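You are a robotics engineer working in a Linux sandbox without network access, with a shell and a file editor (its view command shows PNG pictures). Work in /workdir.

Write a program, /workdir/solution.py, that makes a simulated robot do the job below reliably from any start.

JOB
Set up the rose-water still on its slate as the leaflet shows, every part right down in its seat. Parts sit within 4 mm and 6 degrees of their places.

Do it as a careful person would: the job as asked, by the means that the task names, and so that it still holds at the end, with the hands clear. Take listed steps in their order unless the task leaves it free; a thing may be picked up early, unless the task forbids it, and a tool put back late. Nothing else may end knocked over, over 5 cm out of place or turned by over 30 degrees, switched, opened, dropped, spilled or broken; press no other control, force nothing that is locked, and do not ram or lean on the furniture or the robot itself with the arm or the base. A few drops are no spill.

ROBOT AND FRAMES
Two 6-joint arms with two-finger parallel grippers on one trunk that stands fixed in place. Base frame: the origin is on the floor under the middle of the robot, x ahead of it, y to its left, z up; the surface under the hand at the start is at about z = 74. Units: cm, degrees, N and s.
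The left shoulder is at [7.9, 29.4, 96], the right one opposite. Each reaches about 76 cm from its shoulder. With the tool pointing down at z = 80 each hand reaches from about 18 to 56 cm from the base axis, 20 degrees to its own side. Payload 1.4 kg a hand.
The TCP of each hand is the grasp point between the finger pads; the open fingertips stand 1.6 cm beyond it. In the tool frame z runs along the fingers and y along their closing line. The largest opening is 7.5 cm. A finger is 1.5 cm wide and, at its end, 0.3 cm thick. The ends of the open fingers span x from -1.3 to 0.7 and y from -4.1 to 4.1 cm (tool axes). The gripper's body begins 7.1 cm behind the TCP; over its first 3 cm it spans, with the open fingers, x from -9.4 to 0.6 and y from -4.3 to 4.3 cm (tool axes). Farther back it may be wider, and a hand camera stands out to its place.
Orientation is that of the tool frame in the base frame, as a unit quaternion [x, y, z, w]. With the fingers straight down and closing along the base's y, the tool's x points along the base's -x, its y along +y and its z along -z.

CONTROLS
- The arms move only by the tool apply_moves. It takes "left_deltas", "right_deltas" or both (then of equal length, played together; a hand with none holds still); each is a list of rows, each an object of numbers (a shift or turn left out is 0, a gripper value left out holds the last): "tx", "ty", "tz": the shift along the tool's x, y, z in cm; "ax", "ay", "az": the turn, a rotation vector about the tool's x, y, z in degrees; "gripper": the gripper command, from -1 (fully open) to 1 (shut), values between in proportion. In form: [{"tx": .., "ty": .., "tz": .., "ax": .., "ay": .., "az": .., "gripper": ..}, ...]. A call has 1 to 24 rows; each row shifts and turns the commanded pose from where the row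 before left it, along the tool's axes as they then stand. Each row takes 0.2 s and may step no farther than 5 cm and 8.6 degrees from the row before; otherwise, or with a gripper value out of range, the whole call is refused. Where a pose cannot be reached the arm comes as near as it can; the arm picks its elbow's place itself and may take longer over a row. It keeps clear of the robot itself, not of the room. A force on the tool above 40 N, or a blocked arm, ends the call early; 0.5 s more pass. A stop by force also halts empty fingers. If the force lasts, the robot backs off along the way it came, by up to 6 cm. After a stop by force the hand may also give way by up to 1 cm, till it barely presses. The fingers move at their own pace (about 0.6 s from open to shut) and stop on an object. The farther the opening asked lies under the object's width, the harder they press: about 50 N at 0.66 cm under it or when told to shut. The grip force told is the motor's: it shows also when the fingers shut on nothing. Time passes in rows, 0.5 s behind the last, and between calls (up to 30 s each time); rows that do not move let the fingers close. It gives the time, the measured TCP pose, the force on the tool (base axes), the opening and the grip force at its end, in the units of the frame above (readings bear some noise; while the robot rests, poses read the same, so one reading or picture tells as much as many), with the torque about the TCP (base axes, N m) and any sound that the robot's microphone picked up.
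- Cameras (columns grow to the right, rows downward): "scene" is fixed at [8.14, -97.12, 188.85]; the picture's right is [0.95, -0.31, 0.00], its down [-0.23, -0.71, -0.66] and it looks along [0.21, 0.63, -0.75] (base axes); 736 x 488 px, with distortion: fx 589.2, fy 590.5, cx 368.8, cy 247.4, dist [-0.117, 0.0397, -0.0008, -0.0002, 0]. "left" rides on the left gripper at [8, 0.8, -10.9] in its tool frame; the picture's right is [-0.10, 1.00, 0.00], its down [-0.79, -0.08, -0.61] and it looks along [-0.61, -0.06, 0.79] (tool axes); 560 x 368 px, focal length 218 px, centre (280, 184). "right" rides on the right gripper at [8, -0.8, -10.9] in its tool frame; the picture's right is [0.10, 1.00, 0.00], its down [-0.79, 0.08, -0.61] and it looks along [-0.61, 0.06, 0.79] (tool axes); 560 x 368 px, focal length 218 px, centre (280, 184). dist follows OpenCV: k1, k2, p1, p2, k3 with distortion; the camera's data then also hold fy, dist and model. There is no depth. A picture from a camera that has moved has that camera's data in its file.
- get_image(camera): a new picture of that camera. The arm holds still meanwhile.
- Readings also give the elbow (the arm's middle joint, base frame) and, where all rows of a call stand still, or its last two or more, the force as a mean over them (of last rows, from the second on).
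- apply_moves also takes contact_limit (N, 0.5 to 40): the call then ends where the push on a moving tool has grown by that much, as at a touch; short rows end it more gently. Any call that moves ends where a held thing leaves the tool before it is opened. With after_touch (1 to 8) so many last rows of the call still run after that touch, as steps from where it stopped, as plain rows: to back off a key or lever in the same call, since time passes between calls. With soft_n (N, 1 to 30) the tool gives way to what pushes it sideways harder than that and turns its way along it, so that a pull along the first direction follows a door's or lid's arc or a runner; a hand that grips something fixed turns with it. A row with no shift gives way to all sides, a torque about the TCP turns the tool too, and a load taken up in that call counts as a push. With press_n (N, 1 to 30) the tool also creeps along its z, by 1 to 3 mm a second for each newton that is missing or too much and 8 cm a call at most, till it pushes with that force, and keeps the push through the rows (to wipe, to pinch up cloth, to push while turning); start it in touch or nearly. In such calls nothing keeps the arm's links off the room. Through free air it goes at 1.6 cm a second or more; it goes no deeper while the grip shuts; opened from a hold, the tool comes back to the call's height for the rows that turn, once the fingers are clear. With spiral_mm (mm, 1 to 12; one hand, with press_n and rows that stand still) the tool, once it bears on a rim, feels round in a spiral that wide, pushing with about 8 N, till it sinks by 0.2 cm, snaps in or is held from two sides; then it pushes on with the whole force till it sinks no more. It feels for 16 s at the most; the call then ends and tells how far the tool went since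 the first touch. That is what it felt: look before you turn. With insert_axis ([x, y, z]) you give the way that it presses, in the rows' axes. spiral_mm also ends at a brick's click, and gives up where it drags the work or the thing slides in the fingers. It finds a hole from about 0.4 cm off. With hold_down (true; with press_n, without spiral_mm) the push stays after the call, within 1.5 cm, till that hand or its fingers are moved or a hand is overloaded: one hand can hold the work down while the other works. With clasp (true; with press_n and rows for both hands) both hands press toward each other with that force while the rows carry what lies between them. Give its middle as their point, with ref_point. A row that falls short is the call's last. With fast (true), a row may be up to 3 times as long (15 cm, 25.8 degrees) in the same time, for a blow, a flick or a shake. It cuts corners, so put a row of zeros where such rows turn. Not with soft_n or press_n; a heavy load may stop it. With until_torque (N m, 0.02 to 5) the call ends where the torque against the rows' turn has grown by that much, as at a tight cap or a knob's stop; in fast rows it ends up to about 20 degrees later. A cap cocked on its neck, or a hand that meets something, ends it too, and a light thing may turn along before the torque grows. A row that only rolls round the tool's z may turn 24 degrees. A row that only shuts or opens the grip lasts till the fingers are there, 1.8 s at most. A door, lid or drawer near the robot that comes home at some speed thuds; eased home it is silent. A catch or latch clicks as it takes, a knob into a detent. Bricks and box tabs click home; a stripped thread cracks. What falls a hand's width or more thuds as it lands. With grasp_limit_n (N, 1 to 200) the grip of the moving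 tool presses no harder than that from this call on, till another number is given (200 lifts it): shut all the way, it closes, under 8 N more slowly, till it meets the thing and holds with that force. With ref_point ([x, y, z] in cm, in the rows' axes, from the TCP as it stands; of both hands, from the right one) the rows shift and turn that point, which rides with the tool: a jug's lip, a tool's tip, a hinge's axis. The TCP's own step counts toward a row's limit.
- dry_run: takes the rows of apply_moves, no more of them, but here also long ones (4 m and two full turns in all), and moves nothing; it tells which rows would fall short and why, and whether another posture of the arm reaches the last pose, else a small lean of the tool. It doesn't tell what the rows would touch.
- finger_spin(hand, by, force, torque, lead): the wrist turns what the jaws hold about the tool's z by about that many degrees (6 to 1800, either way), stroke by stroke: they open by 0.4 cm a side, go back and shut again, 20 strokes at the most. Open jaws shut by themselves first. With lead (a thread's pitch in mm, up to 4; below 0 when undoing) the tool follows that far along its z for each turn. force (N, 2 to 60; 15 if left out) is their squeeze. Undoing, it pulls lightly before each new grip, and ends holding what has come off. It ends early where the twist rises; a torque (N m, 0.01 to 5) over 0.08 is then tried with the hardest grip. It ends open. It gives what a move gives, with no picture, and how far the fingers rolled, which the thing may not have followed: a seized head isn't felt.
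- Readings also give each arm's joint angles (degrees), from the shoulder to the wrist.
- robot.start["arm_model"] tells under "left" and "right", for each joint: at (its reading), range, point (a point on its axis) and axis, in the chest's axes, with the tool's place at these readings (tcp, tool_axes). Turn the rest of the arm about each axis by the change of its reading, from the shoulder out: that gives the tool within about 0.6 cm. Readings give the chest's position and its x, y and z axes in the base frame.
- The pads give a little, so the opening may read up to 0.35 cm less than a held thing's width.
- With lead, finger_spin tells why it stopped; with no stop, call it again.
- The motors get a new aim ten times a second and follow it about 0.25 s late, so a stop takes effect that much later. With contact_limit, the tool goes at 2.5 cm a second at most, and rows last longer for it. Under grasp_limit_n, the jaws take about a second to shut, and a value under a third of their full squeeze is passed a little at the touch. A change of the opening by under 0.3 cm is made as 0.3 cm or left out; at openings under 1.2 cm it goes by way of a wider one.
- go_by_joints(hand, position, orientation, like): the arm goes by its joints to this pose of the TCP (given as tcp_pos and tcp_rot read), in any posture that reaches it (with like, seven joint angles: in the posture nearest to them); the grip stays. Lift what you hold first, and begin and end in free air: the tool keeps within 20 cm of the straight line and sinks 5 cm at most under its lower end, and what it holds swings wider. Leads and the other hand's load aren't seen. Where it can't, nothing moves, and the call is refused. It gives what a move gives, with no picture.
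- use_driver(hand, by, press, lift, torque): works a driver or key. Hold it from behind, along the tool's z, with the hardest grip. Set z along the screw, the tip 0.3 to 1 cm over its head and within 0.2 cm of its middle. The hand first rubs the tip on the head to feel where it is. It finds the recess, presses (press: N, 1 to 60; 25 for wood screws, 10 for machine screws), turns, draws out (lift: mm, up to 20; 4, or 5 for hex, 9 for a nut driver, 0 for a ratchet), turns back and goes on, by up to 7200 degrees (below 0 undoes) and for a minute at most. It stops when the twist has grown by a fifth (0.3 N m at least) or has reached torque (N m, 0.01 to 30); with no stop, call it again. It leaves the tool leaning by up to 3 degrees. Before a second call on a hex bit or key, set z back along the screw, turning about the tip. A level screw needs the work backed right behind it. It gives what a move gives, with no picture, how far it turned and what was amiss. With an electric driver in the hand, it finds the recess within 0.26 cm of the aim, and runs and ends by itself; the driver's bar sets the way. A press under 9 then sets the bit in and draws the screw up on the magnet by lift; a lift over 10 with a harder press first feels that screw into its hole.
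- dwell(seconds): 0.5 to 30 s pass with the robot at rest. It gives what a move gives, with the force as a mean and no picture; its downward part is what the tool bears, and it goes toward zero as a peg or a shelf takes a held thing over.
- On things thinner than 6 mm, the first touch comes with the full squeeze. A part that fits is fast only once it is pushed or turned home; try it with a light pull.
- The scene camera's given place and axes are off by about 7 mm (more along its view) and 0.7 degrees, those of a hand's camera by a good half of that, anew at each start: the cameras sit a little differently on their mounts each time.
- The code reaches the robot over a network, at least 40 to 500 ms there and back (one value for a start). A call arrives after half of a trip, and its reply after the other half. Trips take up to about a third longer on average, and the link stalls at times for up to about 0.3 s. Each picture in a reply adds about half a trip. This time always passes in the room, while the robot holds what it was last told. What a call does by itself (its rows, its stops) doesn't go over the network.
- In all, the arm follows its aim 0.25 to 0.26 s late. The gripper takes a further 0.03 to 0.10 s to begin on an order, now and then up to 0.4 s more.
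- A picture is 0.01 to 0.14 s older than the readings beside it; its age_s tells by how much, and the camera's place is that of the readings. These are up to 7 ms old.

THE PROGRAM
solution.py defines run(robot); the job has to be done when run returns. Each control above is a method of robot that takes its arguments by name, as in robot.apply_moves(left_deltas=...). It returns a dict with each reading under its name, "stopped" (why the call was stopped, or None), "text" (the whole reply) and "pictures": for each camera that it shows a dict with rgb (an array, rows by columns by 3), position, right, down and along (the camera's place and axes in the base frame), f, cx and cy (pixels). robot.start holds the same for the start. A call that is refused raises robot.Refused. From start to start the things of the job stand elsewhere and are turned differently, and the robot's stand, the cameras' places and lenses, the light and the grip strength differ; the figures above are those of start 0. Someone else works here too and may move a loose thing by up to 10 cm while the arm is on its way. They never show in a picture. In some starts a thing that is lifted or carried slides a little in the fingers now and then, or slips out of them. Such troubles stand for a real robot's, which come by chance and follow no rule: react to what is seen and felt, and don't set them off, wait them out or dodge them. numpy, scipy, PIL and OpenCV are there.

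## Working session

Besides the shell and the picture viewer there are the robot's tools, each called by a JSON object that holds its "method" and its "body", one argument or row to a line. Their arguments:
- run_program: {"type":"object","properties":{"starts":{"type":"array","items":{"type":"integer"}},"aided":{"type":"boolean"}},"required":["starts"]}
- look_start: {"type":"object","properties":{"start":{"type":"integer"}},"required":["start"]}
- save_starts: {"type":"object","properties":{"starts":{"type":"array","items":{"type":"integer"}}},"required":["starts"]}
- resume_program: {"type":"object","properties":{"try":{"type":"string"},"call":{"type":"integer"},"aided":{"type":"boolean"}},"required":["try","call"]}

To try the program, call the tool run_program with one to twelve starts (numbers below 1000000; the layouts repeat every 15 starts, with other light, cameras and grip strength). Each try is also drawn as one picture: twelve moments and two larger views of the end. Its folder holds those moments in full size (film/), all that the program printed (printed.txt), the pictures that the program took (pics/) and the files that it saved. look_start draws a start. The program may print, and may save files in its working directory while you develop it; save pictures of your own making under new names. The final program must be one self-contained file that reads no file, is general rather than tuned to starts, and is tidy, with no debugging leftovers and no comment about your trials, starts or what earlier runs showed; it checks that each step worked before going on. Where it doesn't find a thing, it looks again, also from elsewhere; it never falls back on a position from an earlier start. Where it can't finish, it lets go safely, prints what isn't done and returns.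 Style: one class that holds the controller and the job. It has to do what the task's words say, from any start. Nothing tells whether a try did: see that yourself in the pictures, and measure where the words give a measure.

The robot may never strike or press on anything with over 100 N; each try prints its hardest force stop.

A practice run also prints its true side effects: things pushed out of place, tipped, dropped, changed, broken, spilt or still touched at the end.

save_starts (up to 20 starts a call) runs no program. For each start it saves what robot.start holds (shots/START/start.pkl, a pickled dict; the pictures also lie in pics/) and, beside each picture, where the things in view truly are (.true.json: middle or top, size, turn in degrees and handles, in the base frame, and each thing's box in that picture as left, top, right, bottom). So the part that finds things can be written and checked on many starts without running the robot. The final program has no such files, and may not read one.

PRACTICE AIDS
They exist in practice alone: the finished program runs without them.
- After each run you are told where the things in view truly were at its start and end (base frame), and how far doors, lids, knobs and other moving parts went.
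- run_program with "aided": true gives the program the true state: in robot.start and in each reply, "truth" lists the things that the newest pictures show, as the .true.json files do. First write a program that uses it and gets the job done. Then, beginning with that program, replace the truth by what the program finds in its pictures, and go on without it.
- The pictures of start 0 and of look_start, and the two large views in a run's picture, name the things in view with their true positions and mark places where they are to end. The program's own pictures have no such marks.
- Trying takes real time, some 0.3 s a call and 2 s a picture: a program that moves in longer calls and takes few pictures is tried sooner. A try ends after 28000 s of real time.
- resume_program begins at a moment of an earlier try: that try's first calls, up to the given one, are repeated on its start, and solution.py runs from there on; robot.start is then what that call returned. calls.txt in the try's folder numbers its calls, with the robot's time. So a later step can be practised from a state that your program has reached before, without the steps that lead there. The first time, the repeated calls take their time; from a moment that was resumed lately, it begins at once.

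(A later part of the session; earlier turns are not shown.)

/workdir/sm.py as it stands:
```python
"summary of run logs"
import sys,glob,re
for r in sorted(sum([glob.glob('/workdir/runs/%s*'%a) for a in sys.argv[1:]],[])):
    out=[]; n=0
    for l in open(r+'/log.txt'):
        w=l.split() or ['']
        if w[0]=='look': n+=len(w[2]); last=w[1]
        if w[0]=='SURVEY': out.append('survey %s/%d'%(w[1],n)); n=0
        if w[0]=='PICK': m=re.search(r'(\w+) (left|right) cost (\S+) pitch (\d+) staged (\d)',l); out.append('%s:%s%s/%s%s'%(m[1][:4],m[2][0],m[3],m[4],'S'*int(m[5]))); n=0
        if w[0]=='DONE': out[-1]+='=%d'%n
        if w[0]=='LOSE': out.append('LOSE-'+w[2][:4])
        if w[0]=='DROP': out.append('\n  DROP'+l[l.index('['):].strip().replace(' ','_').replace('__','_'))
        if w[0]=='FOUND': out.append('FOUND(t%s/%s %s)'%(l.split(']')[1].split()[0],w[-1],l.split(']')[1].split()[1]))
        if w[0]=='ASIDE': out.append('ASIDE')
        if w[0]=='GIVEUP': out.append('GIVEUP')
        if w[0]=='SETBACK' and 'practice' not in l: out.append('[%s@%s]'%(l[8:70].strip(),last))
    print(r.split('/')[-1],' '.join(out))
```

```bash
cd /workdir; python3 sm.py 023 | cut -c1-420 | sed 's/\(\[the wick holder can.t be found.@[0-9]*\] \)\+/[NOTFOUND..] /'
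```

```text
023_start30 survey 179/0 ther:r3.6/50S 
  DROP[_52.88_-10.73_91.9_] LOSE-ther FOUND(t51/52 0.51) ther:r1.7/29S burn:l1.1/40 
  DROP[35.23_17.62_77.11] LOSE-burn FOUND(t0/0 0.61) burn:l1.1/44=12 bott:r0.3/44=12 hold:r3.6/51 
  DROP[63.04_-3.68_82.46] LOSE-hold [NOTFOUND..] [the
023_start31 survey 185/0 burn:l1.0/44=13 bott:r1.0/45=12 hold:r3.3/56 
  DROP[54.59_12.02_81.46] LOSE-hold FOUND(t3/0 0.54) cone:r1.3/49 
  DROP[_69.19_-25.73_77.52] LOSE-drip FOUND(t62/62 0.56) cone:r13.6/52=12 ring:l0.7/35=13 trip:r0.4/35 
  DROP[_48.25_-25.43_84.47] LOSE-trip FOUND(t0/0 0.57) LOSE-pot FOUND(t0/0 0.58) trip:r0.4/35=12 boil:l1.5/38 
  DROP[52.69_30.7_86.63] LOSE-boil FOUND(t1/0 0.53) LOSE-siev FOUND(t0/0 0.70) boil:l1.4/39=12 pot:r0.8/35=13 siev:l1.4/40=16 coil:r0.8/52=16 colu:l1.2/44 
  DROP[58.48_16.94_94.72] LOSE-colu FOUND(t91/91 0.53) colu:l2.4/40S colu:l2.5/23=12 helm:l0.8/35=12 pipe:l0.4/41 
  DROP[54.42_4.06_98.7_] LOSE-pipe FOUND(t129/127 0.54) [no grip suits the vapour pipe as it seems to lie.@275] LOSE-pipe FOUND(t130/127 0.45) [no grip suits the vapour pipe as it seems to lie.@282] LOSE-pipe FOUND(t129/127 0.48) GIVEUP
023_start33 survey 185/0 burn:l1.1/34=12 bott:l0.5/45=12 hold:r3.7/55=13 cone:r1.6/50=12 ring:l1.0/39 
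  DROP[62.64_30.54_79.88] LOSE-stov FOUND(t0/0 0.59) ring:l0.6/30=13 trip:r0.6/40 
  DROP[_54.07_-15.03_86.5_] LOSE-trip FOUND(t85/85 0.57) LOSE-pot FOUND(t0/0 0.55) trip:l4.5/61=12 boil:l1.9/39 
  DROP[53.82_17.24_84.66] LOSE-boil FOUND(t1/0 0.53) boil:l1.6/39=12 pot:r1.0/35 
  DROP[53.34_1.27_89.59]=16 siev:l1.4/35=12 coil:r1.4/53S coil:r1.1/37=17 colu:l1.2/44 
  DROP[60.89_35.21_86.26] LOSE-colu FOUND(t91/91 0.59) LOSE-helm FOUND(t0/0 0.65) colu:l3.0/45=13 helm:l0.8/35=12 pipe:l0.5/39 
  DROP[50.14_11.02_99.44] LOSE-pipe FOUND(t92/95 0.62) pipe:r3.1/48S pipe:r1.8/32S pipe:r7.2/6S pipe:r26.1/48S pipe:r8.1/48S pipe:r7.3/47S pipe:r7.0/47S pipe:r7.5/47S pipe:r32.6/48S pipe:r24.7/48S pipe:r25.2/0S [the fingers missed the vapour pipe.@323] LOSE-pipe FOUND(t91/95 0.64) [no grip suits the vapour pipe as it seems to lie.@326] LOSE-pipe FOUND(t91/95 0.64) pipe:r35.8/23S pipe:r25.0/48S GIVEUP
023_start34 survey 188/0 ther:r7.4/59S [the fingers missed the dial thermometer.@17] LOSE-ther FOUND(t179/180 0.45) burn:r1.4/44 
  DROP[38.45_3.05_77.74] LOSE-burn FOUND(t0/0 0.65) burn:r1.4/45=12 bott:r0.4/45 
  DROP[_48.24_-22.28_77.21] LOSE-bott FOUND(t0/0 0.50) bott:r0.4/44=12 hold:r3.6/45=12 cone:r4.6/55=12 ring:l1.7/44=16 trip:r0.4/35=12 boil:l2.6/53 
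  DROP[55.04_39.28_76.8_] LOSE-boil FOUND(t2/0 0.56) boil:l2.4/52 [the left arm was stopped: stopped in row 6 (left hand): the he@129*] LOSE-boil FOUND(t1/0 0.55) boil:l2.0/49=13 pot:r0.8/33=12 siev:l2.1/50=13 coil:r0.2/51 
  DROP[_39.34_-39.01_76.97] LOSE-coil FOUND(t0/0 0.64) coil:r0.2/52=16 colu:l1.5/54=13 helm:l1.3/60 
  DROP[60.65_-2.39_97.75] LOSE-helm FOUND(t2/0 0.52) pipe:r0.6/44=13 ther:r7.7/49S [the dial thermometer isn't where it was.@251] LOSE-ther FOUND(t179/180 0.47) ther:r7.7/49S [the fingers missed the dial thermometer.@258] LOSE-ther FOUND(t179/180 0.47) ther:r7.6/49S 
  DROP[_52.63_-45.47_81.34] LOSE-ther FOUND(t179/180 0.54) ther:r4.7/50S ther:r2.1/31=12
```

```bash
cd /workdir && awk '/DROP vapour/{f=1} f' runs/023_start33/log.txt | grep -v "glide" | cut -c1-170 | head -75
```

```text
DROP vapour pipe [50.14 11.02 99.44]
SETBACK practice drop.
RECOVER width 0.0
LOSE vapour pipe [50.31 10.99 99.67] [36.4, 13.2, 83.4]
 look 253 l  
 look 254 l   step:0.25/36
 look 255 r  
 look 256 r   colu:0.32/42
SEARCH ['pipe'] pipe[42.9 -0.6 74.8] t92 0.68/0.62 pipe[ 45.4 -17.2  74.8] t90 0.36/0.27 pipe[39.2 -0.7 74.8] t90 0.35/0.26 pipe[33.9 11.7 79.6] t0 0.29/0.17
FOUND vapour pipe [42.88 -0.55 74.82] 92 0.62 true [43.9, -0.4, 74.9] 95
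PICK vapour pipe right cost 3.1 pitch 48 staged 1 t=1487
 look 257 r 0.71/119  true c[43.9, -0.4, 74.9] foot 73.1 tilt 95
 look 258 r 0.73/101  true c[43.9, -0.4, 74.9] foot 73.1 tilt 95
 look 259 r 0.64/94  true c[43.9, -0.4, 74.9] foot 73.1 tilt 95
 look 260 r 0.70/82  true c[43.4, -0.8, 78.6] foot 77.0 tilt 95
 width 1.1 gap 1.14
SET_DOWN vapour pipe [ 45.05 -41.47  73.47] [-0.6   0.69  0.4 ]
 look 261 r 0.78/77  true c[43.2, -38.5, 79.9] foot 76.5 tilt 69
 look 262* r 0.52/135  true c[43.1, -38.1, 74.9] foot 73.1 tilt 95
PICK vapour pipe right cost 1.8 pitch 32 staged 1 t=1546
 look 263** r 0.70/167  true c[43.1, -38.1, 74.9] foot 73.1 tilt 95
 look 264 r 0.69/133  true c[43.1, -38.1, 74.9] foot 73.1 tilt 95
 look 265 r 0.74/97  true c[43.1, -38.1, 74.9] foot 73.1 tilt 95
 look 266 r 0.73/99  true c[43.1, -38.1, 74.9] foot 73.1 tilt 95
 look 267 r 0.69/89  true c[42.3, -37.9, 78.2] foot 76.7 tilt 94
 width 1.1 gap 1.14
SET_DOWN vapour pipe [ 47.05 -45.47  73.47] [-0.6   0.69  0.4 ]
 look 268 r 0.78/87  true c[45.2, -42.1, 79.4] foot 75.7 tilt 68
 look 269* r 0.55/152  true c[45.2, -41.9, 74.9] foot 73.1 tilt 95
PICK vapour pipe right cost 7.2 pitch 6 staged 1 t=1601
 look 270 r 0.55/172  true c[45.2, -41.9, 74.9] foot 73.1 tilt 95
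 look 271* r 0.55/157  true c[45.2, -41.9, 74.9] foot 73.1 tilt 95
 look 272 r 0.56/133  true c[45.2, -41.9, 74.9] foot 73.1 tilt 95
 look 273* r 0.53/137  true c[45.2, -41.9, 74.9] foot 73.1 tilt 95
 look 274 r 0.59/121  true c[44.8, -41.8, 78.5] foot 77.2 tilt 93
 width 1.1 gap 1.14
SET_DOWN vapour pipe [ 43.97 -44.65  74.8 ] [-0.39  0.92  0.  ]
 look 275 r 0.60/120  true c[43.2, -40.2, 79.3] foot 76.2 tilt 103
 look 276 r 0.67/175  true c[43.4, -40.1, 74.9] foot 73.1 tilt 95
PICK vapour pipe right cost 26.1 pitch 48 staged 1 t=1655
 look 277 r 0.69/149  true c[43.4, -40.1, 74.9] foot 73.1 tilt 95
 look 278 r 0.69/138  true c[43.4, -40.1, 74.9] foot 73.1 tilt 95
 look 279 r 0.65/126  true c[43.4, -40.1, 74.8] foot 73.3 tilt 94
 look 280 r 0.68/119  true c[43.4, -40.0, 78.6] foot 76.9 tilt 95
 width 1.21 gap 1.3
SET_DOWN vapour pipe [ 48.37 -46.53  74.8 ] [-0.87  0.5   0.  ]
 look 281 r 0.67/126  true c[45.5, -43.5, 78.9] foot 77.6 tilt 92
 look 282 r 0.69/125  true c[45.5, -43.8, 74.9] foot 73.1 tilt 95
PICK vapour pipe right cost 8.1 pitch 48 staged 1 t=1707
 look 283 r 0.70/124  true c[45.5, -43.8, 74.9] foot 73.1 tilt 95
 look 284 r 0.67/133  true c[45.5, -43.8, 74.9] foot 73.1 tilt 95
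 look 285 r 0.66/127  true c[45.5, -43.8, 74.9] foot 73.1 tilt 95
 look 286 r 0.68/125  true c[45.1, -43.6, 78.3] foot 76.8 tilt 94
 width 1.2 gap 1.3
SET_DOWN vapour pipe [ 50.37 -48.53  74.8 ] [-0.87  0.5   0.  ]
 look 287 r 0.65/125  true c[47.4, -45.4, 78.9] foot 77.8 tilt 91
 look 288 r 0.68/115  true c[47.2, -45.7, 74.9] foot 73.1 tilt 95
PICK vapour pipe right cost 7.3 pitch 47 staged 1 t=1752
 look 289 r 0.69/122  true c[47.2, -45.7, 74.9] foot 73.1 tilt 95
 look 290 r 0.67/136  true c[47.2, -45.7, 74.9] foot 73.1 tilt 95
 look 291 r 0.64/127  true c[47.3, -45.7, 74.8] foot 73.3 tilt 94
 look 292 r 0.64/131  true c[47.4, -45.7, 74.8] foot 73.3 tilt 94
 look 293 r 0.67/124  true c[46.9, -45.8, 78.1] foot 76.6 tilt 94
 width 1.21 gap 1.3
SET_DOWN vapour pipe [ 50.37 -48.53  74.8 ] [-0.87  0.5   0.  ]
 look 294 r 0.63/124  true c[47.3, -45.5, 78.7] foot 77.6 tilt 90
 look 295 r 0.67/123  true c[47.3, -45.6, 74.9] foot 73.1 tilt 95
PICK vapour pipe right cost 7.0 pitch 47 staged 1 t=1801
 look 296 r 0.70/124  true c[47.3, -45.6, 74.9] foot 73.1 tilt 95
 look 297 r 0.67/134  true c[47.3, -45.6, 74.9] foot 73.1 tilt 95
 look 298 r 0.65/126  true c[47.3, -45.6, 74.9] foot 73.1 tilt 95
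 look 299 r 0.68/127  true c[47.1, -45.5, 78.3] foot 76.7 tilt 95
 width 1.21 gap 1.3
SET_DOWN vapour pipe [ 50.37 -48.53  74.8 ] [-0.87  0.5   0.  ]
 look 300 r 0.66/126  true c[47.3, -45.5, 78.8] foot 77.7 tilt 91
```

```bash
cd /workdir && head -24 runs/023_start34/log.txt | cut -c1-170; grep -n -A12 "PICK dial" runs/023_start34/log.txt | sed -n 14,44p | cut -c1-170; cat t27.py
```

```text
SURVEY 188
PICK dial thermometer right cost 7.4 pitch 59 staged 1 t=56
 look 15 r 0.69/42  true c[73.6, -52.5, 75.5] foot 74.0 tilt 0
  glide err [0.06 0.05 0.07] 0.6 
 look 16 r  true c[72.2, -42.8, 75.6] foot 74.0 tilt 180
  glide err [-0.01 -0.07  0.15] 0.7 
 look 17 r  true c[72.2, -42.8, 75.6] foot 74.0 tilt 180
  glide err [-0.02  0.07 -0.91] 0.9 
SETBACK the fingers missed the dial thermometer.
LOSE dial thermometer [ 74.35 -52.64  74.02] [72.2, -42.8, 75.6]
 look 18 r  
SEARCH ['ther'] ther[ 70.9 -43.2  75.6] t0 0.43/0.32 ther[ 69.4 -42.7  79.5] t105 0.25/0.13 ther[ 74.  -52.5  75. ] t50 0.14/0.05
 look 19 r  
 look 20 r  
 look 21 r  
SEARCH ['ther'] ther[ 72.9 -43.   75.5] t179 0.49/0.45 ther[ 81.1 -17.2  75.8] t146 0.47/0.33 ther[ 78.6 -15.3  75.1] t34 0.45/0.31 ther[ 79.9 -20.4  75.5] t0 0.40/0.31
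FOUND dial thermometer [ 72.91 -42.99  75.49] 179 0.45 true [72.2, -42.8, 75.6] 180
PICK spirit burner right cost 1.4 pitch 44 staged 0 t=145
 look 22 r 0.64/95  true c[37.7, 3.2, 75.6] foot 74.0 tilt 0
  glide err [0.37 0.51 0.21] 0.8 
 look 23 r 0.60/107  true c[37.7, 3.2, 75.6] foot 74.0 tilt 0 step:0.19/38
  glide err [0.16 0.16 0.09] 0.3 
 look 24 r 0.62/103  true c[37.7, 3.2, 75.6] foot 74.0 tilt 0
  glide err [0.03 0.06 0.01] 0.1 
--
455:PICK dial thermometer right cost 7.7 pitch 49 staged 1 t=1445
456- look 250 r 0.69/7  true c[72.2, -42.8, 75.6] foot 74.0 tilt 180
457-  glide err [ 0.05  0.02 -0.01] 0.2 
458- look 251 r 0.24/2  true c[72.2, -42.8, 75.6] foot 74.0 tilt 180
459-  glide err [ 0.18 -0.05 -0.33] 0.2 
460-SETBACK the dial thermometer isn't where it was.
461-LOSE dial thermometer [ 72.84 -43.08  77.12] [72.2, -42.8, 75.6]
462- look 252 r  
463-SEARCH ['ther'] ther[ 70.9 -42.5  75.6] t0 0.43/0.29 ther[ 60.7  -2.6 106.5] t0 0.06/-0.03
464- look 253 r  
465- look 254 r  
466- look 255 r  
467-SEARCH ['ther'] ther[ 72.9 -43.   75.4] t179 0.51/0.47 ther[ 79.6 -25.9  75.6] t0 0.42/0.30 ther[ 70.8 -42.5  75.5] t0 0.40/0.26 ther[ 36.5 -55.2  75.1] t50 0.23/0.14
--
469:PICK dial thermometer right cost 7.7 pitch 49 staged 1 t=1524
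470- look 256 r 0.68/5  true c[72.2, -42.8, 75.6] foot 74.0 tilt 180
471-  glide err [ 0.25  0.2  -0.16] 0.4 
472- look 257 r 0.39/1  true c[72.2, -42.8, 75.6] foot 74.0 tilt 180
473-  glide err [-0.15 -0.04 -0.22] 0.5 
474- look 258 r  true c[72.2, -42.8, 75.6] foot 74.0 tilt 180
475-  glide err [ 0.01  0.09 -0.07] 0.2 
476-SETBACK the fingers missed the dial thermometer.
477-LOSE dial thermometer [ 72.92 -43.11  77.04] [72.2, -42.8, 75.6]
478- look 259 r  
479-SEARCH ['ther'] ther[ 71.3 -42.6  75.5] t0 0.41/0.31 ther[ 68.6 -42.5  78.5] t29 0.27/0.14 ther[ 62.9 -75.   75.1] t50 0.18/0.14 ther[ 60.7  -2.6 106.6] t0 0.06/-0.03
480- look 260 r  
481- look 261 r  
--
485:PICK dial thermometer right cost 7.6 pitch 49 staged 1 t=1603
486- look 263 r 0.72/7  true c[72.5, -43.0, 75.6] foot 74.0 tilt 180
"overlay crops: run:snap:thing:span ... (overlay only, or with + also plain)"
from devrun import *
J=offline(0); ims=[]; N={short(n):n for n in J.things}
for a in sys.argv[1:]:
    run,n,name,span=a.rstrip('+').split(':'); v=J.load('runs/'+run.replace('_','_start'),int(n)); th=J.things[N[name]]; J.absorb(v,[th.name])
    c=carry(J.place(th),[th.body.centre])[0]
    ims+=[vw.label(overlay(J,v,400,only=o,crop=(c,float(span))),a) for o in ([[]] if a[-1]=='+' else [])+[None]]
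vw.sheet(ims,4)
```

```bash
cd /workdir && wc -l src/*.py && cat solution.py && cat build.py && cat ed.py
```

```text
   231 src/a_geo.py
    84 src/b_models.py
    86 src/c_arm.py
   234 src/d_image.py
   148 src/e_grips.py
   146 src/f_class.py
   178 src/g_see.py
   298 src/h_find.py
   290 src/i_plan.py
   100 src/j_move.py
   222 src/k_job.py
     3 src/z_run.py
  2020 total
import sys; sys.path.insert(0,'/workdir')
from devjob import *
def run(robot): drops(robot,0.5)
import glob,sys
code=''.join(open(f).read() for f in sorted(glob.glob('/workdir/src/*.py')))
open('/workdir/still.py','w').write(code)
if 'final' in sys.argv: open('/workdir/solution.py','w').write(code)
def sub(f,a,b):
    f='/workdir/src/'+f if '/' not in f else f
    s=open(f).read(); assert s.count(a)==1,(f,a,s.count(a)); open(f,'w').write(s.replace(a,b))
def between(f,a,b,new):
    "replace from the start of a up to (not including) b"
    f='/workdir/src/'+f if '/' not in f else f
    s=open(f).read(); i=s.index(a); j=s.index(b,i+1) if b else len(s); open(f,'w').write(s[:i]+new+s[j:])
```

```bash
cd /workdir && cat src/a_geo.py src/b_models.py src/c_arm.py
```

```text
"""Sets up the rose-water still on its slate in the order of the leaflet.

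Every part has a small solid model. The hand cameras' pictures are matched against the models' edges, and one
Kalman filter keeps both the parts' poses and the arms' own errors. A planner picks grasps and paths that keep
clear of everything seen. Each part is lined up over its seat under both cameras, lowered, let go and checked.
Units are cm and degrees; twists hold cm and radians.
"""
from contextlib import suppress
from types import SimpleNamespace as Record

import cv2
import numpy as np
from scipy.linalg import block_diag
from scipy.ndimage import maximum_filter, maximum_filter1d
from scipy.sparse.csgraph import dijkstra
from scipy.spatial import ConvexHull, cKDTree
from scipy.spatial.transform import Rotation

X, Y, Z = np.eye(3)
inv, norm = np.linalg.inv, np.linalg.norm


# ---------------------------------------------------------------------------------------------------- poses

def unit(v):
    v = np.asarray(v, float)
    return v / np.maximum(norm(v, axis=-1, keepdims=True), 1e-12)


def skew(v):
    return np.cross(np.eye(3), v)


def turn(axis, degrees):
    """The rotation about an axis, or one for each angle of an array."""
    K, a = skew(unit(axis)), np.radians(degrees)[..., None, None]
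    return np.eye(3) + np.sin(a) * K + (1 - np.cos(a)) * (K @ K)


def pose(p=(0, 0, 0), R=np.eye(3)):
    p, R = np.asarray(p, float), np.asarray(R)
    T = np.zeros(np.broadcast_shapes(p.shape[:-1], R.shape[:-2]) + (4, 4))
    T[..., :3, :3], T[..., :3, 3], T[..., 3, 3] = R, p, 1
    return T


def spin(degrees):
    return pose(R=turn(Z, degrees))


def carry(T, points):
    return np.asarray(points, float) @ np.swapaxes(T[..., :3, :3], -1, -2) + T[..., None, :3, 3]


def twist(v, pivot=np.zeros(3)):
    R = Rotation.from_rotvec(v[..., 3:]).as_matrix()
    return pose(v[..., :3] + pivot - R @ pivot, R)


def untwist(T):
    return np.r_[T[:3, 3], Rotation.from_matrix(T[:3, :3]).as_rotvec()]


def adjoint(T):
    R = T[:3, :3]
    return np.block([[R, skew(T[:3, 3]) @ R], [np.zeros((3, 3)), R]])


def angle(a, b):
    return np.degrees(np.arccos(np.clip((unit(a) * unit(b)).sum(-1), -1, 1)))


def grid(*axes):
    return np.stack(np.meshgrid(*axes, indexing='ij'), -1).reshape(-1, len(axes))


def ring(count):
    a = (np.arange(count) + 0.5) * 2 * np.pi / count
    return np.c_[np.cos(a), np.sin(a), np.zeros(count)]


def spread(points, spacing):
    """Indices of a subset of the points that lie about so far apart."""
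    return np.unique(np.floor(points / spacing).astype(int), axis=0, return_index=True)[1]


# --------------------------------------------------------------------------------------------------- solids

def segment_distance(points, a, b):
    d = b - a
    length2 = (d * d).sum(1)
    along = points @ d.T - (a * d).sum(1)
    t = np.clip(along / length2, 0, 1)
    square = (points ** 2).sum(1)[:, None] - 2 * points @ a.T + (a * a).sum(1) - t * (2 * along - t * length2)
    return np.sqrt(np.maximum(square.min(1), 0))


def lathe(paint, profile, at=(0, 0, 0)):
    """A turned solid; the profile lists radius, height, radius, height ... with the outer side going up."""
    a = np.reshape(np.array(profile, float), (-1, 2))
    b, at = np.roll(a, -1, 0), np.array(at, float)
    real = (a[:, 0] > 0) | (b[:, 0] > 0)
    normal = unit((b - a)[:, ::-1] * [1, -1])
    sharp = (normal * np.roll(normal, 1, 0)).sum(1) < 0.85
    creases, hoops, skin = [], [], []
    for i in np.flatnonzero(real):
        if sharp[i] and a[i, 0] > 0:
            c = ring(int(14 + 14 * a[i, 0]))
            creases.append(np.c_[at + c * a[i, 0] + Z * a[i, 1], np.cross(Z, c)])
        j = (i + 1) % len(a)
        first = normal[i] if sharp[i] else unit(normal[i] + normal[i - 1])
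        last = normal[i] if sharp[j] else unit(normal[i] + normal[j])
        count = int(norm(b[i] - a[i]) / 0.25 + 0.7)
        for k in range(count):
            t = (k + 0.5) / count
            (r, z), n = a[i] + t * (b[i] - a[i]), unit(first + t * (last - first))
            if n[0] > 0.05:
                hoops.append(np.r_[at + Z * z, Z, r, n])
            if k % 2 == 0:
                c = ring(int(5 + 11 * r))
                skin.append(np.c_[at + c * r + Z * z, c * n[0] + Z * n[1]])
    step, low = 0.025, np.array([0, a[:, 1].min() - 1.5])
    size = ((a.max(0) + 1.5 - low) / step).astype(int)
    q = low + (grid(*map(np.arange, size)) + 0.5) * step
    slope = (b[:, 0] - a[:, 0]) / np.where(a[:, 1] == b[:, 1], 1, b[:, 1] - a[:, 1])
    crossed = ((a[:, 1] > q[:, 1:]) != (b[:, 1] > q[:, 1:])) & (q[:, :1] < a[:, 0] + (q[:, 1:] - a[:, 1]) * slope)
    table = (segment_distance(q, a[real], b[real]) * (1 - 2 * (crossed.sum(1) % 2))).reshape(size)

    def distance(points):
        r, z = np.hypot(points[:, 0] - at[0], points[:, 1] - at[1]) / step, (points[:, 2] - at[2] - low[1]) / step
        i, j = np.minimum(r, size[0] - 1), np.clip(z, 0, size[1] - 1)
        near, beyond = table[i.astype(int), j.astype(int)], np.hypot(r - i, z - j) * step
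        return np.where(beyond > 0, np.sqrt(near ** 2 + beyond * (beyond + 2.9)), near)

    return Record(paint=paint, creases=creases, hoops=hoops, skin=skin, distance=distance)


def tube(paint, radius, path):
    """A round bar along a path."""
    path = np.reshape(np.array(path, float), (-1, 3))
    run = np.r_[0, np.cumsum(norm(np.diff(path, axis=0), axis=1))]
    centres = np.array([np.interp(np.arange(0.15, run[-1], 0.35), run, c) for c in path.T]).T
    axes = unit(np.gradient(centres, axis=0))
    u = unit(np.cross(axes, [0.61, 0.53, 0.59]))
    normals = [(c * u + s * np.cross(axes, u))[::2] for c, s, _ in ring(6)]
    return Record(paint=paint, creases=[], hoops=[np.r_[c, a, radius, 1, 0] for c, a in zip(centres, axes)],
                  skin=[np.c_[centres[::2] + radius * n, n] for n in normals],
                  distance=lambda points: segment_distance(points, path[:-1], path[1:]) - radius)


def block(paint, corners):
    """The convex solid round the corners."""
    corners = np.reshape(np.array(corners, float), (-1, 3))
    hull = ConvexHull(corners)
    planes = hull.equations
    creases, skin = [], []
    for i, face in enumerate(hull.simplices):
        for k, j in enumerate(hull.neighbors[i]):
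            if j > i and planes[i, :3] @ planes[j, :3] < 0.9:
                a, b = corners[np.delete(face, k)]
                count = int(norm(b - a) ** 0.75 / 0.3) + 1
                t = (np.arange(count)[:, None] + 0.5) / count
                creases.append(np.c_[a + t * (b - a), np.tile(unit(b - a), (count, 1))])
        a, b, c = corners[face]
        count = int(norm(np.cross(b - a, c - a)) ** 0.9) + 1
        w = (np.arange(1, count + 1)[:, None] * [0.7549, 0.5698] + 0.5) % 1
        w = np.where(w.sum(1, keepdims=True) > 1, 1 - w, w)
        skin.append(np.c_[a + w @ [b - a, c - a], np.tile(planes[i, :3], (count, 1))])
    planes = np.unique(planes.round(6), axis=0)
    low, high = corners.min(0), corners.max(0)

    def distance(points):
        d = (points @ planes[:, :3].T + planes[:, 3]).max(1)
        return np.where(d > 0, np.maximum(d, norm(points - np.clip(points, low, high), axis=1)), d)

    return Record(paint=paint, creases=creases, hoops=[], skin=skin, distance=distance)


def box(paint, *spans):
    return block(paint, grid(*spans))


def solid(*pieces):
    """Joins pieces into one body with its sharp edges, smooth hoops, surface points and distance function."""
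    def distance(points):
        return np.min([p.distance(points) for p in pieces], axis=0)

    def gather(field, width):
        rows = [np.vstack(getattr(p, field) + [np.zeros((0, width))]) for p in pieces]
        return np.vstack(rows), np.repeat([p.paint for p in pieces], [len(r) for r in rows])

    creases, hoops, (skin, paint) = gather('creases', 6)[0], gather('hoops', 9)[0], gather('skin', 6)
    outer = distance(skin[:, :3] + 0.05 * skin[:, 3:]) > 0
    cloud = np.vstack([creases[:, :3], skin[outer, :3]])
    low, high = cloud.min(0), cloud.max(0)
    shells = [np.vstack(p.creases + p.skin)[:, :3] for p in pieces]
    return Record(creases=creases, hoops=hoops, skin=skin[outer], paint=paint[outer], distance=distance, cloud=cloud,
                  shells=[points[ConvexHull(points).vertices] for points in shells],
                  low=low, high=high, centre=(low + high) / 2, radius=norm(cloud - (low + high) / 2, axis=1).max())


def outline(body, eye):
    """Points and tangents of the edges that a body could show to an eye given in the body's frame."""
    centre, axis, r, nr, nz = np.split(body.hoops, [3, 6, 7, 8], axis=1)
    height = ((eye - centre) * axis).sum(1, keepdims=True)
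    out = eye - centre - height * axis
    cos = (r - nz * height / nr) / np.maximum(norm(out, axis=1, keepdims=True), 1e-6)
    rows = [body.creases]
    for side in (1, -1):
        radial = cos * unit(out) + side * np.sqrt(np.maximum(1 - cos ** 2, 0)) * np.cross(axis, unit(out))
        points = centre + r * radial
        rows.append(np.c_[points, unit(np.cross(nr * radial + nz * axis, points - eye))][abs(cos[:, 0]) < 1])
    return np.vstack(rows)


def blocked(body, eye, points, margin=0.0):
    """Whether the body, grown by the margin, stands between each point and the eye (all in the body's frame)."""
    far = norm(eye - points, axis=1)
    ray = (eye - points) / far[:, None] + 1e-9
    a, b = (body.low - margin - 0.1 - points) / ray, (body.high + margin + 0.1 - points) / ray
    t, end = np.maximum(np.minimum(a, b).max(1), 0.1), np.minimum(np.maximum(a, b).min(1), far)
    hit = np.zeros(len(points), bool)
    live = np.flatnonzero(t < end)
    while len(live):
        d = body.distance(points[live] + t[live, None] * ray[live]) - margin
        hit[live] = d < -0.02
        t[live] += np.maximum(d, 0.08)
        live = live[~hit[live] & (t[live] < end[live])]
    return hit


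# ------------------------------------------------------------------------------------------------ the things

TABLE = 74.0
SLATE, SOCKETS, STEPPED, DRILLED, LEAFLET = 'slate base', (90, 210, 330), 'stepped rest', 'drilled rest', 'leaflet'
BURNER, BOTTLE, WICK, CONE = 'spirit burner', 'receiving bottle', 'wick holder', 'steel drip cone'
STOVE, TRIPOD, BOILER, POT = 'black stove ring', 'black tripod', 'copper boiler', 'cooler pot'
SIEVE, COIL, COLUMN, HELMET = 'petal sieve', 'cooling coil', 'petal column', 'copper helmet'
PIPE, DIAL = 'vapour pipe', 'dial thermometer'


def make_leaflet():
    """The leaning card and the space behind it; only its face is matched with pictures."""
    wedge = solid(block('white', [(x, y, z) for x in (-21.05, 21.05) for y, z in ((0, 0), (13.9, 26.3), (19, 0))]))
    wedge.creases = wedge.creases[wedge.creases[:, 1] < 0.1 + wedge.creases[:, 2] * 13.9 / 26.3]
    wedge.skin = wedge.skin[wedge.skin[:, 4] < -0.5]
    return wedge


def make_bodies():
    """The solid of each thing, standing upright on its origin."""
    turns = np.linspace(0, 4, 57)
    helix = np.c_[3.35 * np.cos(2 * np.pi * turns), 3.35 * np.sin(2 * np.pi * turns), 3.7 + 1.025 * turns]
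    feet = [turn(Z, a) @ X * 4.7 for a in SOCKETS]
    return {
        SLATE: solid(
            box('slate', (-14.95, 14.95), (-7.45, 7.45), (0.4, 1.8)),
            *[lathe('brass', [r, 1.8, r + 0.3, 1.8, r + 0.3, 2.27, r, 2.27], x * X)
              for r, x in ((5.55, -7.5), (2.8, -7.5), (2.0, 8.5))],
            *[lathe('brass', [.42, 1.8, .8, 1.8, .8, 2.6, .66, 2.6, .42, 2.33], f + 8.5 * X) for f in feet]),
        LEAFLET: make_leaflet(),
        STOVE: solid(lathe('black', [5.15, 0, 5.38, 0, 5.38, 7.75, 5.5, 7.75, 5.5, 8, 5.15, 8])),
        TRIPOD: solid(
            lathe('black', [3.4, 10.8, 5.2, 10.8, 5.2, 11.3, 4.6, 11.3, 4.6, 11.8, 4.3, 11.8, 4.3, 11.3, 3.4, 11.3]),
            *[lathe('black', [0, 0, .32, 0, .32, 10.8, 0, 10.8], f) for f in feet]),
        BOILER: solid(
            lathe('copper', [0, 0, 4.95, 0, 4.95, .8, 5.8, .85, 5.95, 1.3, 6.05, 2.8, 5.85, 4.5, 5.5, 5.55, 5.1, 6,
                             4.4, 6.45, 2.95, 7.1, 2.95, 8.8, 2.7, 8.8, 2.7, 7, 2.25, 7, 2.25, 6.7, 0, 6.7]),
            *[tube('brass', .22, [s * 5.6, -1.4, 4.75, s * 8.05, -1.4, 5.8, s * 8.05, 1.4, 5.8, s * 5.6, 1.4, 4.75])
              for s in (1, -1)]),
        POT: solid(lathe('copper', [.52, 0, 4.12, 0, 4.12, 7.4, 4.2, 7.4, 4.2, 7.6, 3.95, 7.6, 3.95, .3, 1.12, .3,
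                                    1.12, 1.4, .72, 1.4, .52, 1.1])),
        DRILLED: solid(box('wood', (-12.25, 12.25), (-3.5, 3.5), (0, 3.4))),
        STEPPED: solid(box('wood', (-10.2, 10.2), (-2.4, 2.4), (0, 1.8)),
                       box('wood', (-10.2, -5.8), (-2.4, 2.4), (0, 6.8))),
        PIPE: solid(
            lathe('copper', [0, 5, .5, 5, .5, 6.2, .65, 6.2, .65, 10.1, .38, 10.1, .3, 9.9, .3, 8, 0, 8], -8 * X),
            lathe('brass', [0, 6.2, .95, 6.2, .95, 6.55, 0, 6.55], -8 * X),
            tube('copper', .57, [-7.4, 0, 7.66, -4, 0, 8, 6.6, 0, 5.4, 7.6, 0, 4.7, 8, 0, 3.55, 8, 0, 1.75]),
            lathe('brass', [0, 1.2, .95, 1.2, .95, 1.55, 0, 1.55], 8 * X),
            lathe('copper', [0, 0, .5, 0, .5, 1.2, 0, 1.2], 8 * X)),
        HELMET: solid(lathe('copper', [0, 0, 2.6, 0, 2.6, .8, 3.05, .8, 3.05, 1, 2.85, 1, 3.4, 1.8, 3.6, 2.3, 3.6, 2.75,
                                       3.4, 3.3, 2.85, 4.1, 2, 4.7, .95, 5.2, .95, 6.8, .77, 6.8, .62, 6.6, .62, 5.2,
                                       0, 5.2])),
        COLUMN: solid(lathe('copper', [2.35, 0, 2.6, 0, 2.6, .8, 3.05, .8, 3.05, 1, 2.87, 1, 2.87, 5.6, 2.97, 5.6,
                                       2.97, 5.8, 2.68, 5.8, 2.68, 1, 2.35, 1])),
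        COIL: solid(
            lathe('copper', [0, 0, .43, 0, .43, 2.6, 0, 2.6]),
            lathe('brass', [0, 2.6, 1, 2.6, 1, 3.2, 0, 3.2]),
            tube('copper', .35, np.vstack([[0.6, 0, 3.05], helix, [0.6, 0, 8.95]])),
            lathe('brass', [0, 8.9, .65, 8.9, .95, 9.4, .95, 11.8, .78, 11.8, .63, 11.6, .63, 10, 0, 10])),
        BURNER: solid(lathe('brass', [0, 0, 2.7, 0, 2.7, 2.1, 2.55, 2.3, 1.2, 2.6, 1.2, 3.2, .9, 3.2, .78, 3.05,
                                      .78, 2, 0, 2])),
        SIEVE: solid(lathe('copper', [0, 0, 2.6, 0, 2.6, .25, 0, .25]),
                     lathe('brass', [0, .25, .35, .25, .35, 1.55, .6, 1.55, .6, 2.7, .52, 2.8, 0, 2.8])),
        BOTTLE: solid(lathe('glass', [0, 0, 1.88, 0, 1.88, 4.25, .92, 5.4, .92, 6.6, .65, 6.6, .65, 4.5, 0, 4.5])),
        DIAL: solid(lathe('steel', [0, 0, .2, .2, .2, 1.5, .5, 1.5, .5, 2.1, 1.75, 2.1, 1.75, 3.05, 0, 3.05]),
                    lathe('white', [0, 3, 1.62, 3, 1.62, 3.1, 0, 3.1])),
        CONE: solid(lathe('steel', [0, 0, .45, 0, .45, 1.8, 1, 1.8, 1, 2, 2, 3, 2, 3.8, 1.88, 3.8, 1.88, 3.1,
                                    .27, 1.9, 0, 1.9])),
        WICK: solid(lathe('brass', [0, 0, .65, 0, .65, 1, 1.1, 1, 1.1, 1.85, .4, 1.85, .4, 2.3, 0, 2.3]),
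                    lathe('white', [0, 2.3, .33, 2.3, .33, 2.9, 0, 2.9])),
    }


def make_finger(side):
    """One finger in the tool's frame, with its pad at y = 0."""
    cuts = [[(x, side * y, z) for x in across for y in through] for z, across, through in (
        (1.58, (0, .6), (-.08, .21)), (1, (-.67, .68), (-.06, .28)), (-1.3, (-2.92, .68), (.05, .71)),
        (-6.1, (-7.1, .72), (.34, 2.65)))]
    finger = solid(*[block('black', a + b) for a, b in zip(cuts, cuts[1:])])
    finger.creases = finger.creases[(abs(finger.creases[:, 5]) > 0.1) | (finger.creases[:, 2] > 1.5)]
    return finger


# --------------------------------------------------------------------------------------------------- the arms

UPPER_ARM, FOREARM, FOREARM_BEND, WRIST = 26.4, 25.224, 13.76, 7.4
HAND = np.array([4.41, 0, 16.63])
DOWN = np.diag([-1.0, 1, -1])
LOWEST, HIGHEST = np.array([-85, -60, 21, -85, 18, -114]), np.array([85, 112, 168, 85, 162, 114])
STIFFNESS = np.radians([80, 80, 80, 10, 10, 10])
FINGER_BALLS, HAND_BALLS, ARM_BALLS = 54, 75, 84
ARMS_APART = np.array([0, 0, 0, 4.5, 0])  # the robot won't bring its arms closer together than this
DRAG, DRAG_SPREAD = np.array([[0.25, 0.9, 0.5, 0.5, 0.3, 0.35], [0.08, 0.2, 0.3, 0.3, 0.1, 0.1]])


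def forward(arm, q):
    """The tool's pose at joint angles q, and a point on each joint's axis and its direction."""
    q = np.moveaxis(np.asarray(q, float), -1, 0)
    plane = turn(Z, -arm.side * q[0])
    lower = plane @ turn(Y, q[1] + q[2] + q[3] - 180)
    R = lower @ turn(X, arm.side * (q[4] - 90)) @ turn(Z, arm.side * q[5]) @ DOWN
    shoulder = arm.root + 2 * plane[..., 0]
    elbow = shoulder + UPPER_ARM * (plane @ turn(Y, q[1]))[..., 2]
    wrist = elbow + FOREARM * (plane @ turn(Y, q[1] + q[2] - FOREARM_BEND))[..., 2]
    hand = wrist - WRIST * lower[..., 2]
    points = [arm.root + 0 * hand, shoulder, elbow, wrist, hand, hand]
    axes = [-arm.side * plane[..., 2], *[plane[..., 1]] * 3, arm.side * lower[..., 0], -arm.side * R[..., 2]]
    return pose(hand + R @ HAND, R), np.stack(points, -2), np.stack(axes, -2)


def backward(arm, T):
    """The joint angles for tool poses; nan where they are out of reach."""
    R = T[..., :3, :3]
    hand = T[..., :3, 3] - R @ HAND - arm.root
    heading = np.degrees(np.arctan2(hand[..., 1], hand[..., 0]))
    M = turn(Z, -heading) @ R @ DOWN
    pitch = np.arctan2(M[..., 0, 2], M[..., 2, 2]) + np.pi
    out = np.hypot(hand[..., 0], hand[..., 1]) - 2 - WRIST * np.sin(pitch)
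    up = hand[..., 2] - WRIST * np.cos(pitch)
    cos = (out ** 2 + up ** 2 - UPPER_ARM ** 2 - FOREARM ** 2) / (2 * UPPER_ARM * FOREARM)
    bend = np.arccos(np.where(abs(cos) <= 1, cos, np.nan))
    lean = np.degrees(np.arctan2(out, up) - np.arctan2(FOREARM * np.sin(bend), UPPER_ARM + FOREARM * cos))
    elbow = np.degrees(bend) + FOREARM_BEND
    return np.stack([-arm.side * heading, lean, elbow, np.degrees(pitch) - lean - elbow,
                     90 - arm.side * np.degrees(np.arcsin(np.clip(M[..., 1, 2], -1, 1))),
                     arm.side * np.degrees(np.arctan2(M[..., 1, 0], M[..., 1, 1]))], -1)


def burden(arm, q):
    """Roughly the torque of the arm's own weight on each joint, in N m."""
    T, points, axes = forward(arm, q)
    masses = [(points[..., j:j + 2, :].mean(-2), kg, j) for j, kg in ((1, 1.4), (2, 0.9), (3, 0.45))]
    masses.append((points[..., 4, :] + 6 * T[..., :3, 2], 1.0, 4))
    return sum((axes * np.cross(at[..., None, :] - points, -0.0981 * kg * Z)).sum(-1) * (np.arange(6) <= last)
               for at, kg, last in masses)


def tool_turn(heading, pitch, roll=0.0):
    """The tool leaning by pitch from straight down toward a heading, with its camera below."""
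    return turn(Z, heading) @ turn(Y, -np.asarray(pitch)) @ DOWN @ turn(Z, roll)


def strain(q):
    """How awkward postures are; inf at the joints' ends."""
    spare = np.minimum(q - LOWEST, HIGHEST - q)
    cost = (np.maximum(1 - spare / 14, 0) ** 2).sum(-1) + ((q[..., 4] - 90) / 90) ** 2 + (q[..., 5] / 150) ** 2
    cost += 2 * np.maximum(1 - (q[..., 2] - LOWEST[2]) / 28, 0) ** 2
    return np.where((spare > 0).all(-1), cost, np.inf)


def hand_balls(side, width):
    """Balls that fill a hand, in the tool's frame: x, y, z, radius and the gap each should keep."""
    balls = []
    for z in (1.47, 0.8, 0.1, -0.7, -1.5, -2.4, -3.5, -4.8, -6.2):
        r, front, back, gap = (np.interp(-z, [-1.6, 1.5, 6.3], v) for v in
                               ([.13, .38, 1.3], [.62, .7, .7], [-.2, -2.9, -7.1], [.3, .5, 1]))
        balls += [(x, s * (width / 2 + r), z, r, gap) for x in np.linspace(back + r, front - r, 3) for s in (1, -1)]
    balls += [(x, y, -8.5, 1.7, 1.2) for x in (-1, -3.3, -5.6, -7.9) for y in (-3.2, 0, 3.2)]
    balls += [(x, 0.1 * side * x, -13 + 0.15 * x, 0.8, 1.2) for x in (0, 1.5, 3, 4.5, 6, 7.5)]
    return np.array(balls + [(8.6, 0.85 * side, -11.7, 1.45, 1), (-4.4, 0, -12.5, 3.4, 1.5), (-4.4, 0, -16.6, 4.3, 2)])


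def link_balls(joints):
    """Balls along the forearm and the upper arm, given the points on the joints' axes."""
    shares = np.array([(0, 0, 1 - t, t) for t in np.linspace(1, 0, 6)] + [(0, t, 1 - t, 0) for t in (.25, .5, .75)])
    centres = shares @ joints[..., :4, :]
    return np.concatenate([centres, np.broadcast_to([4.4, 2], centres.shape[:-1] + (2,))], -1)
```

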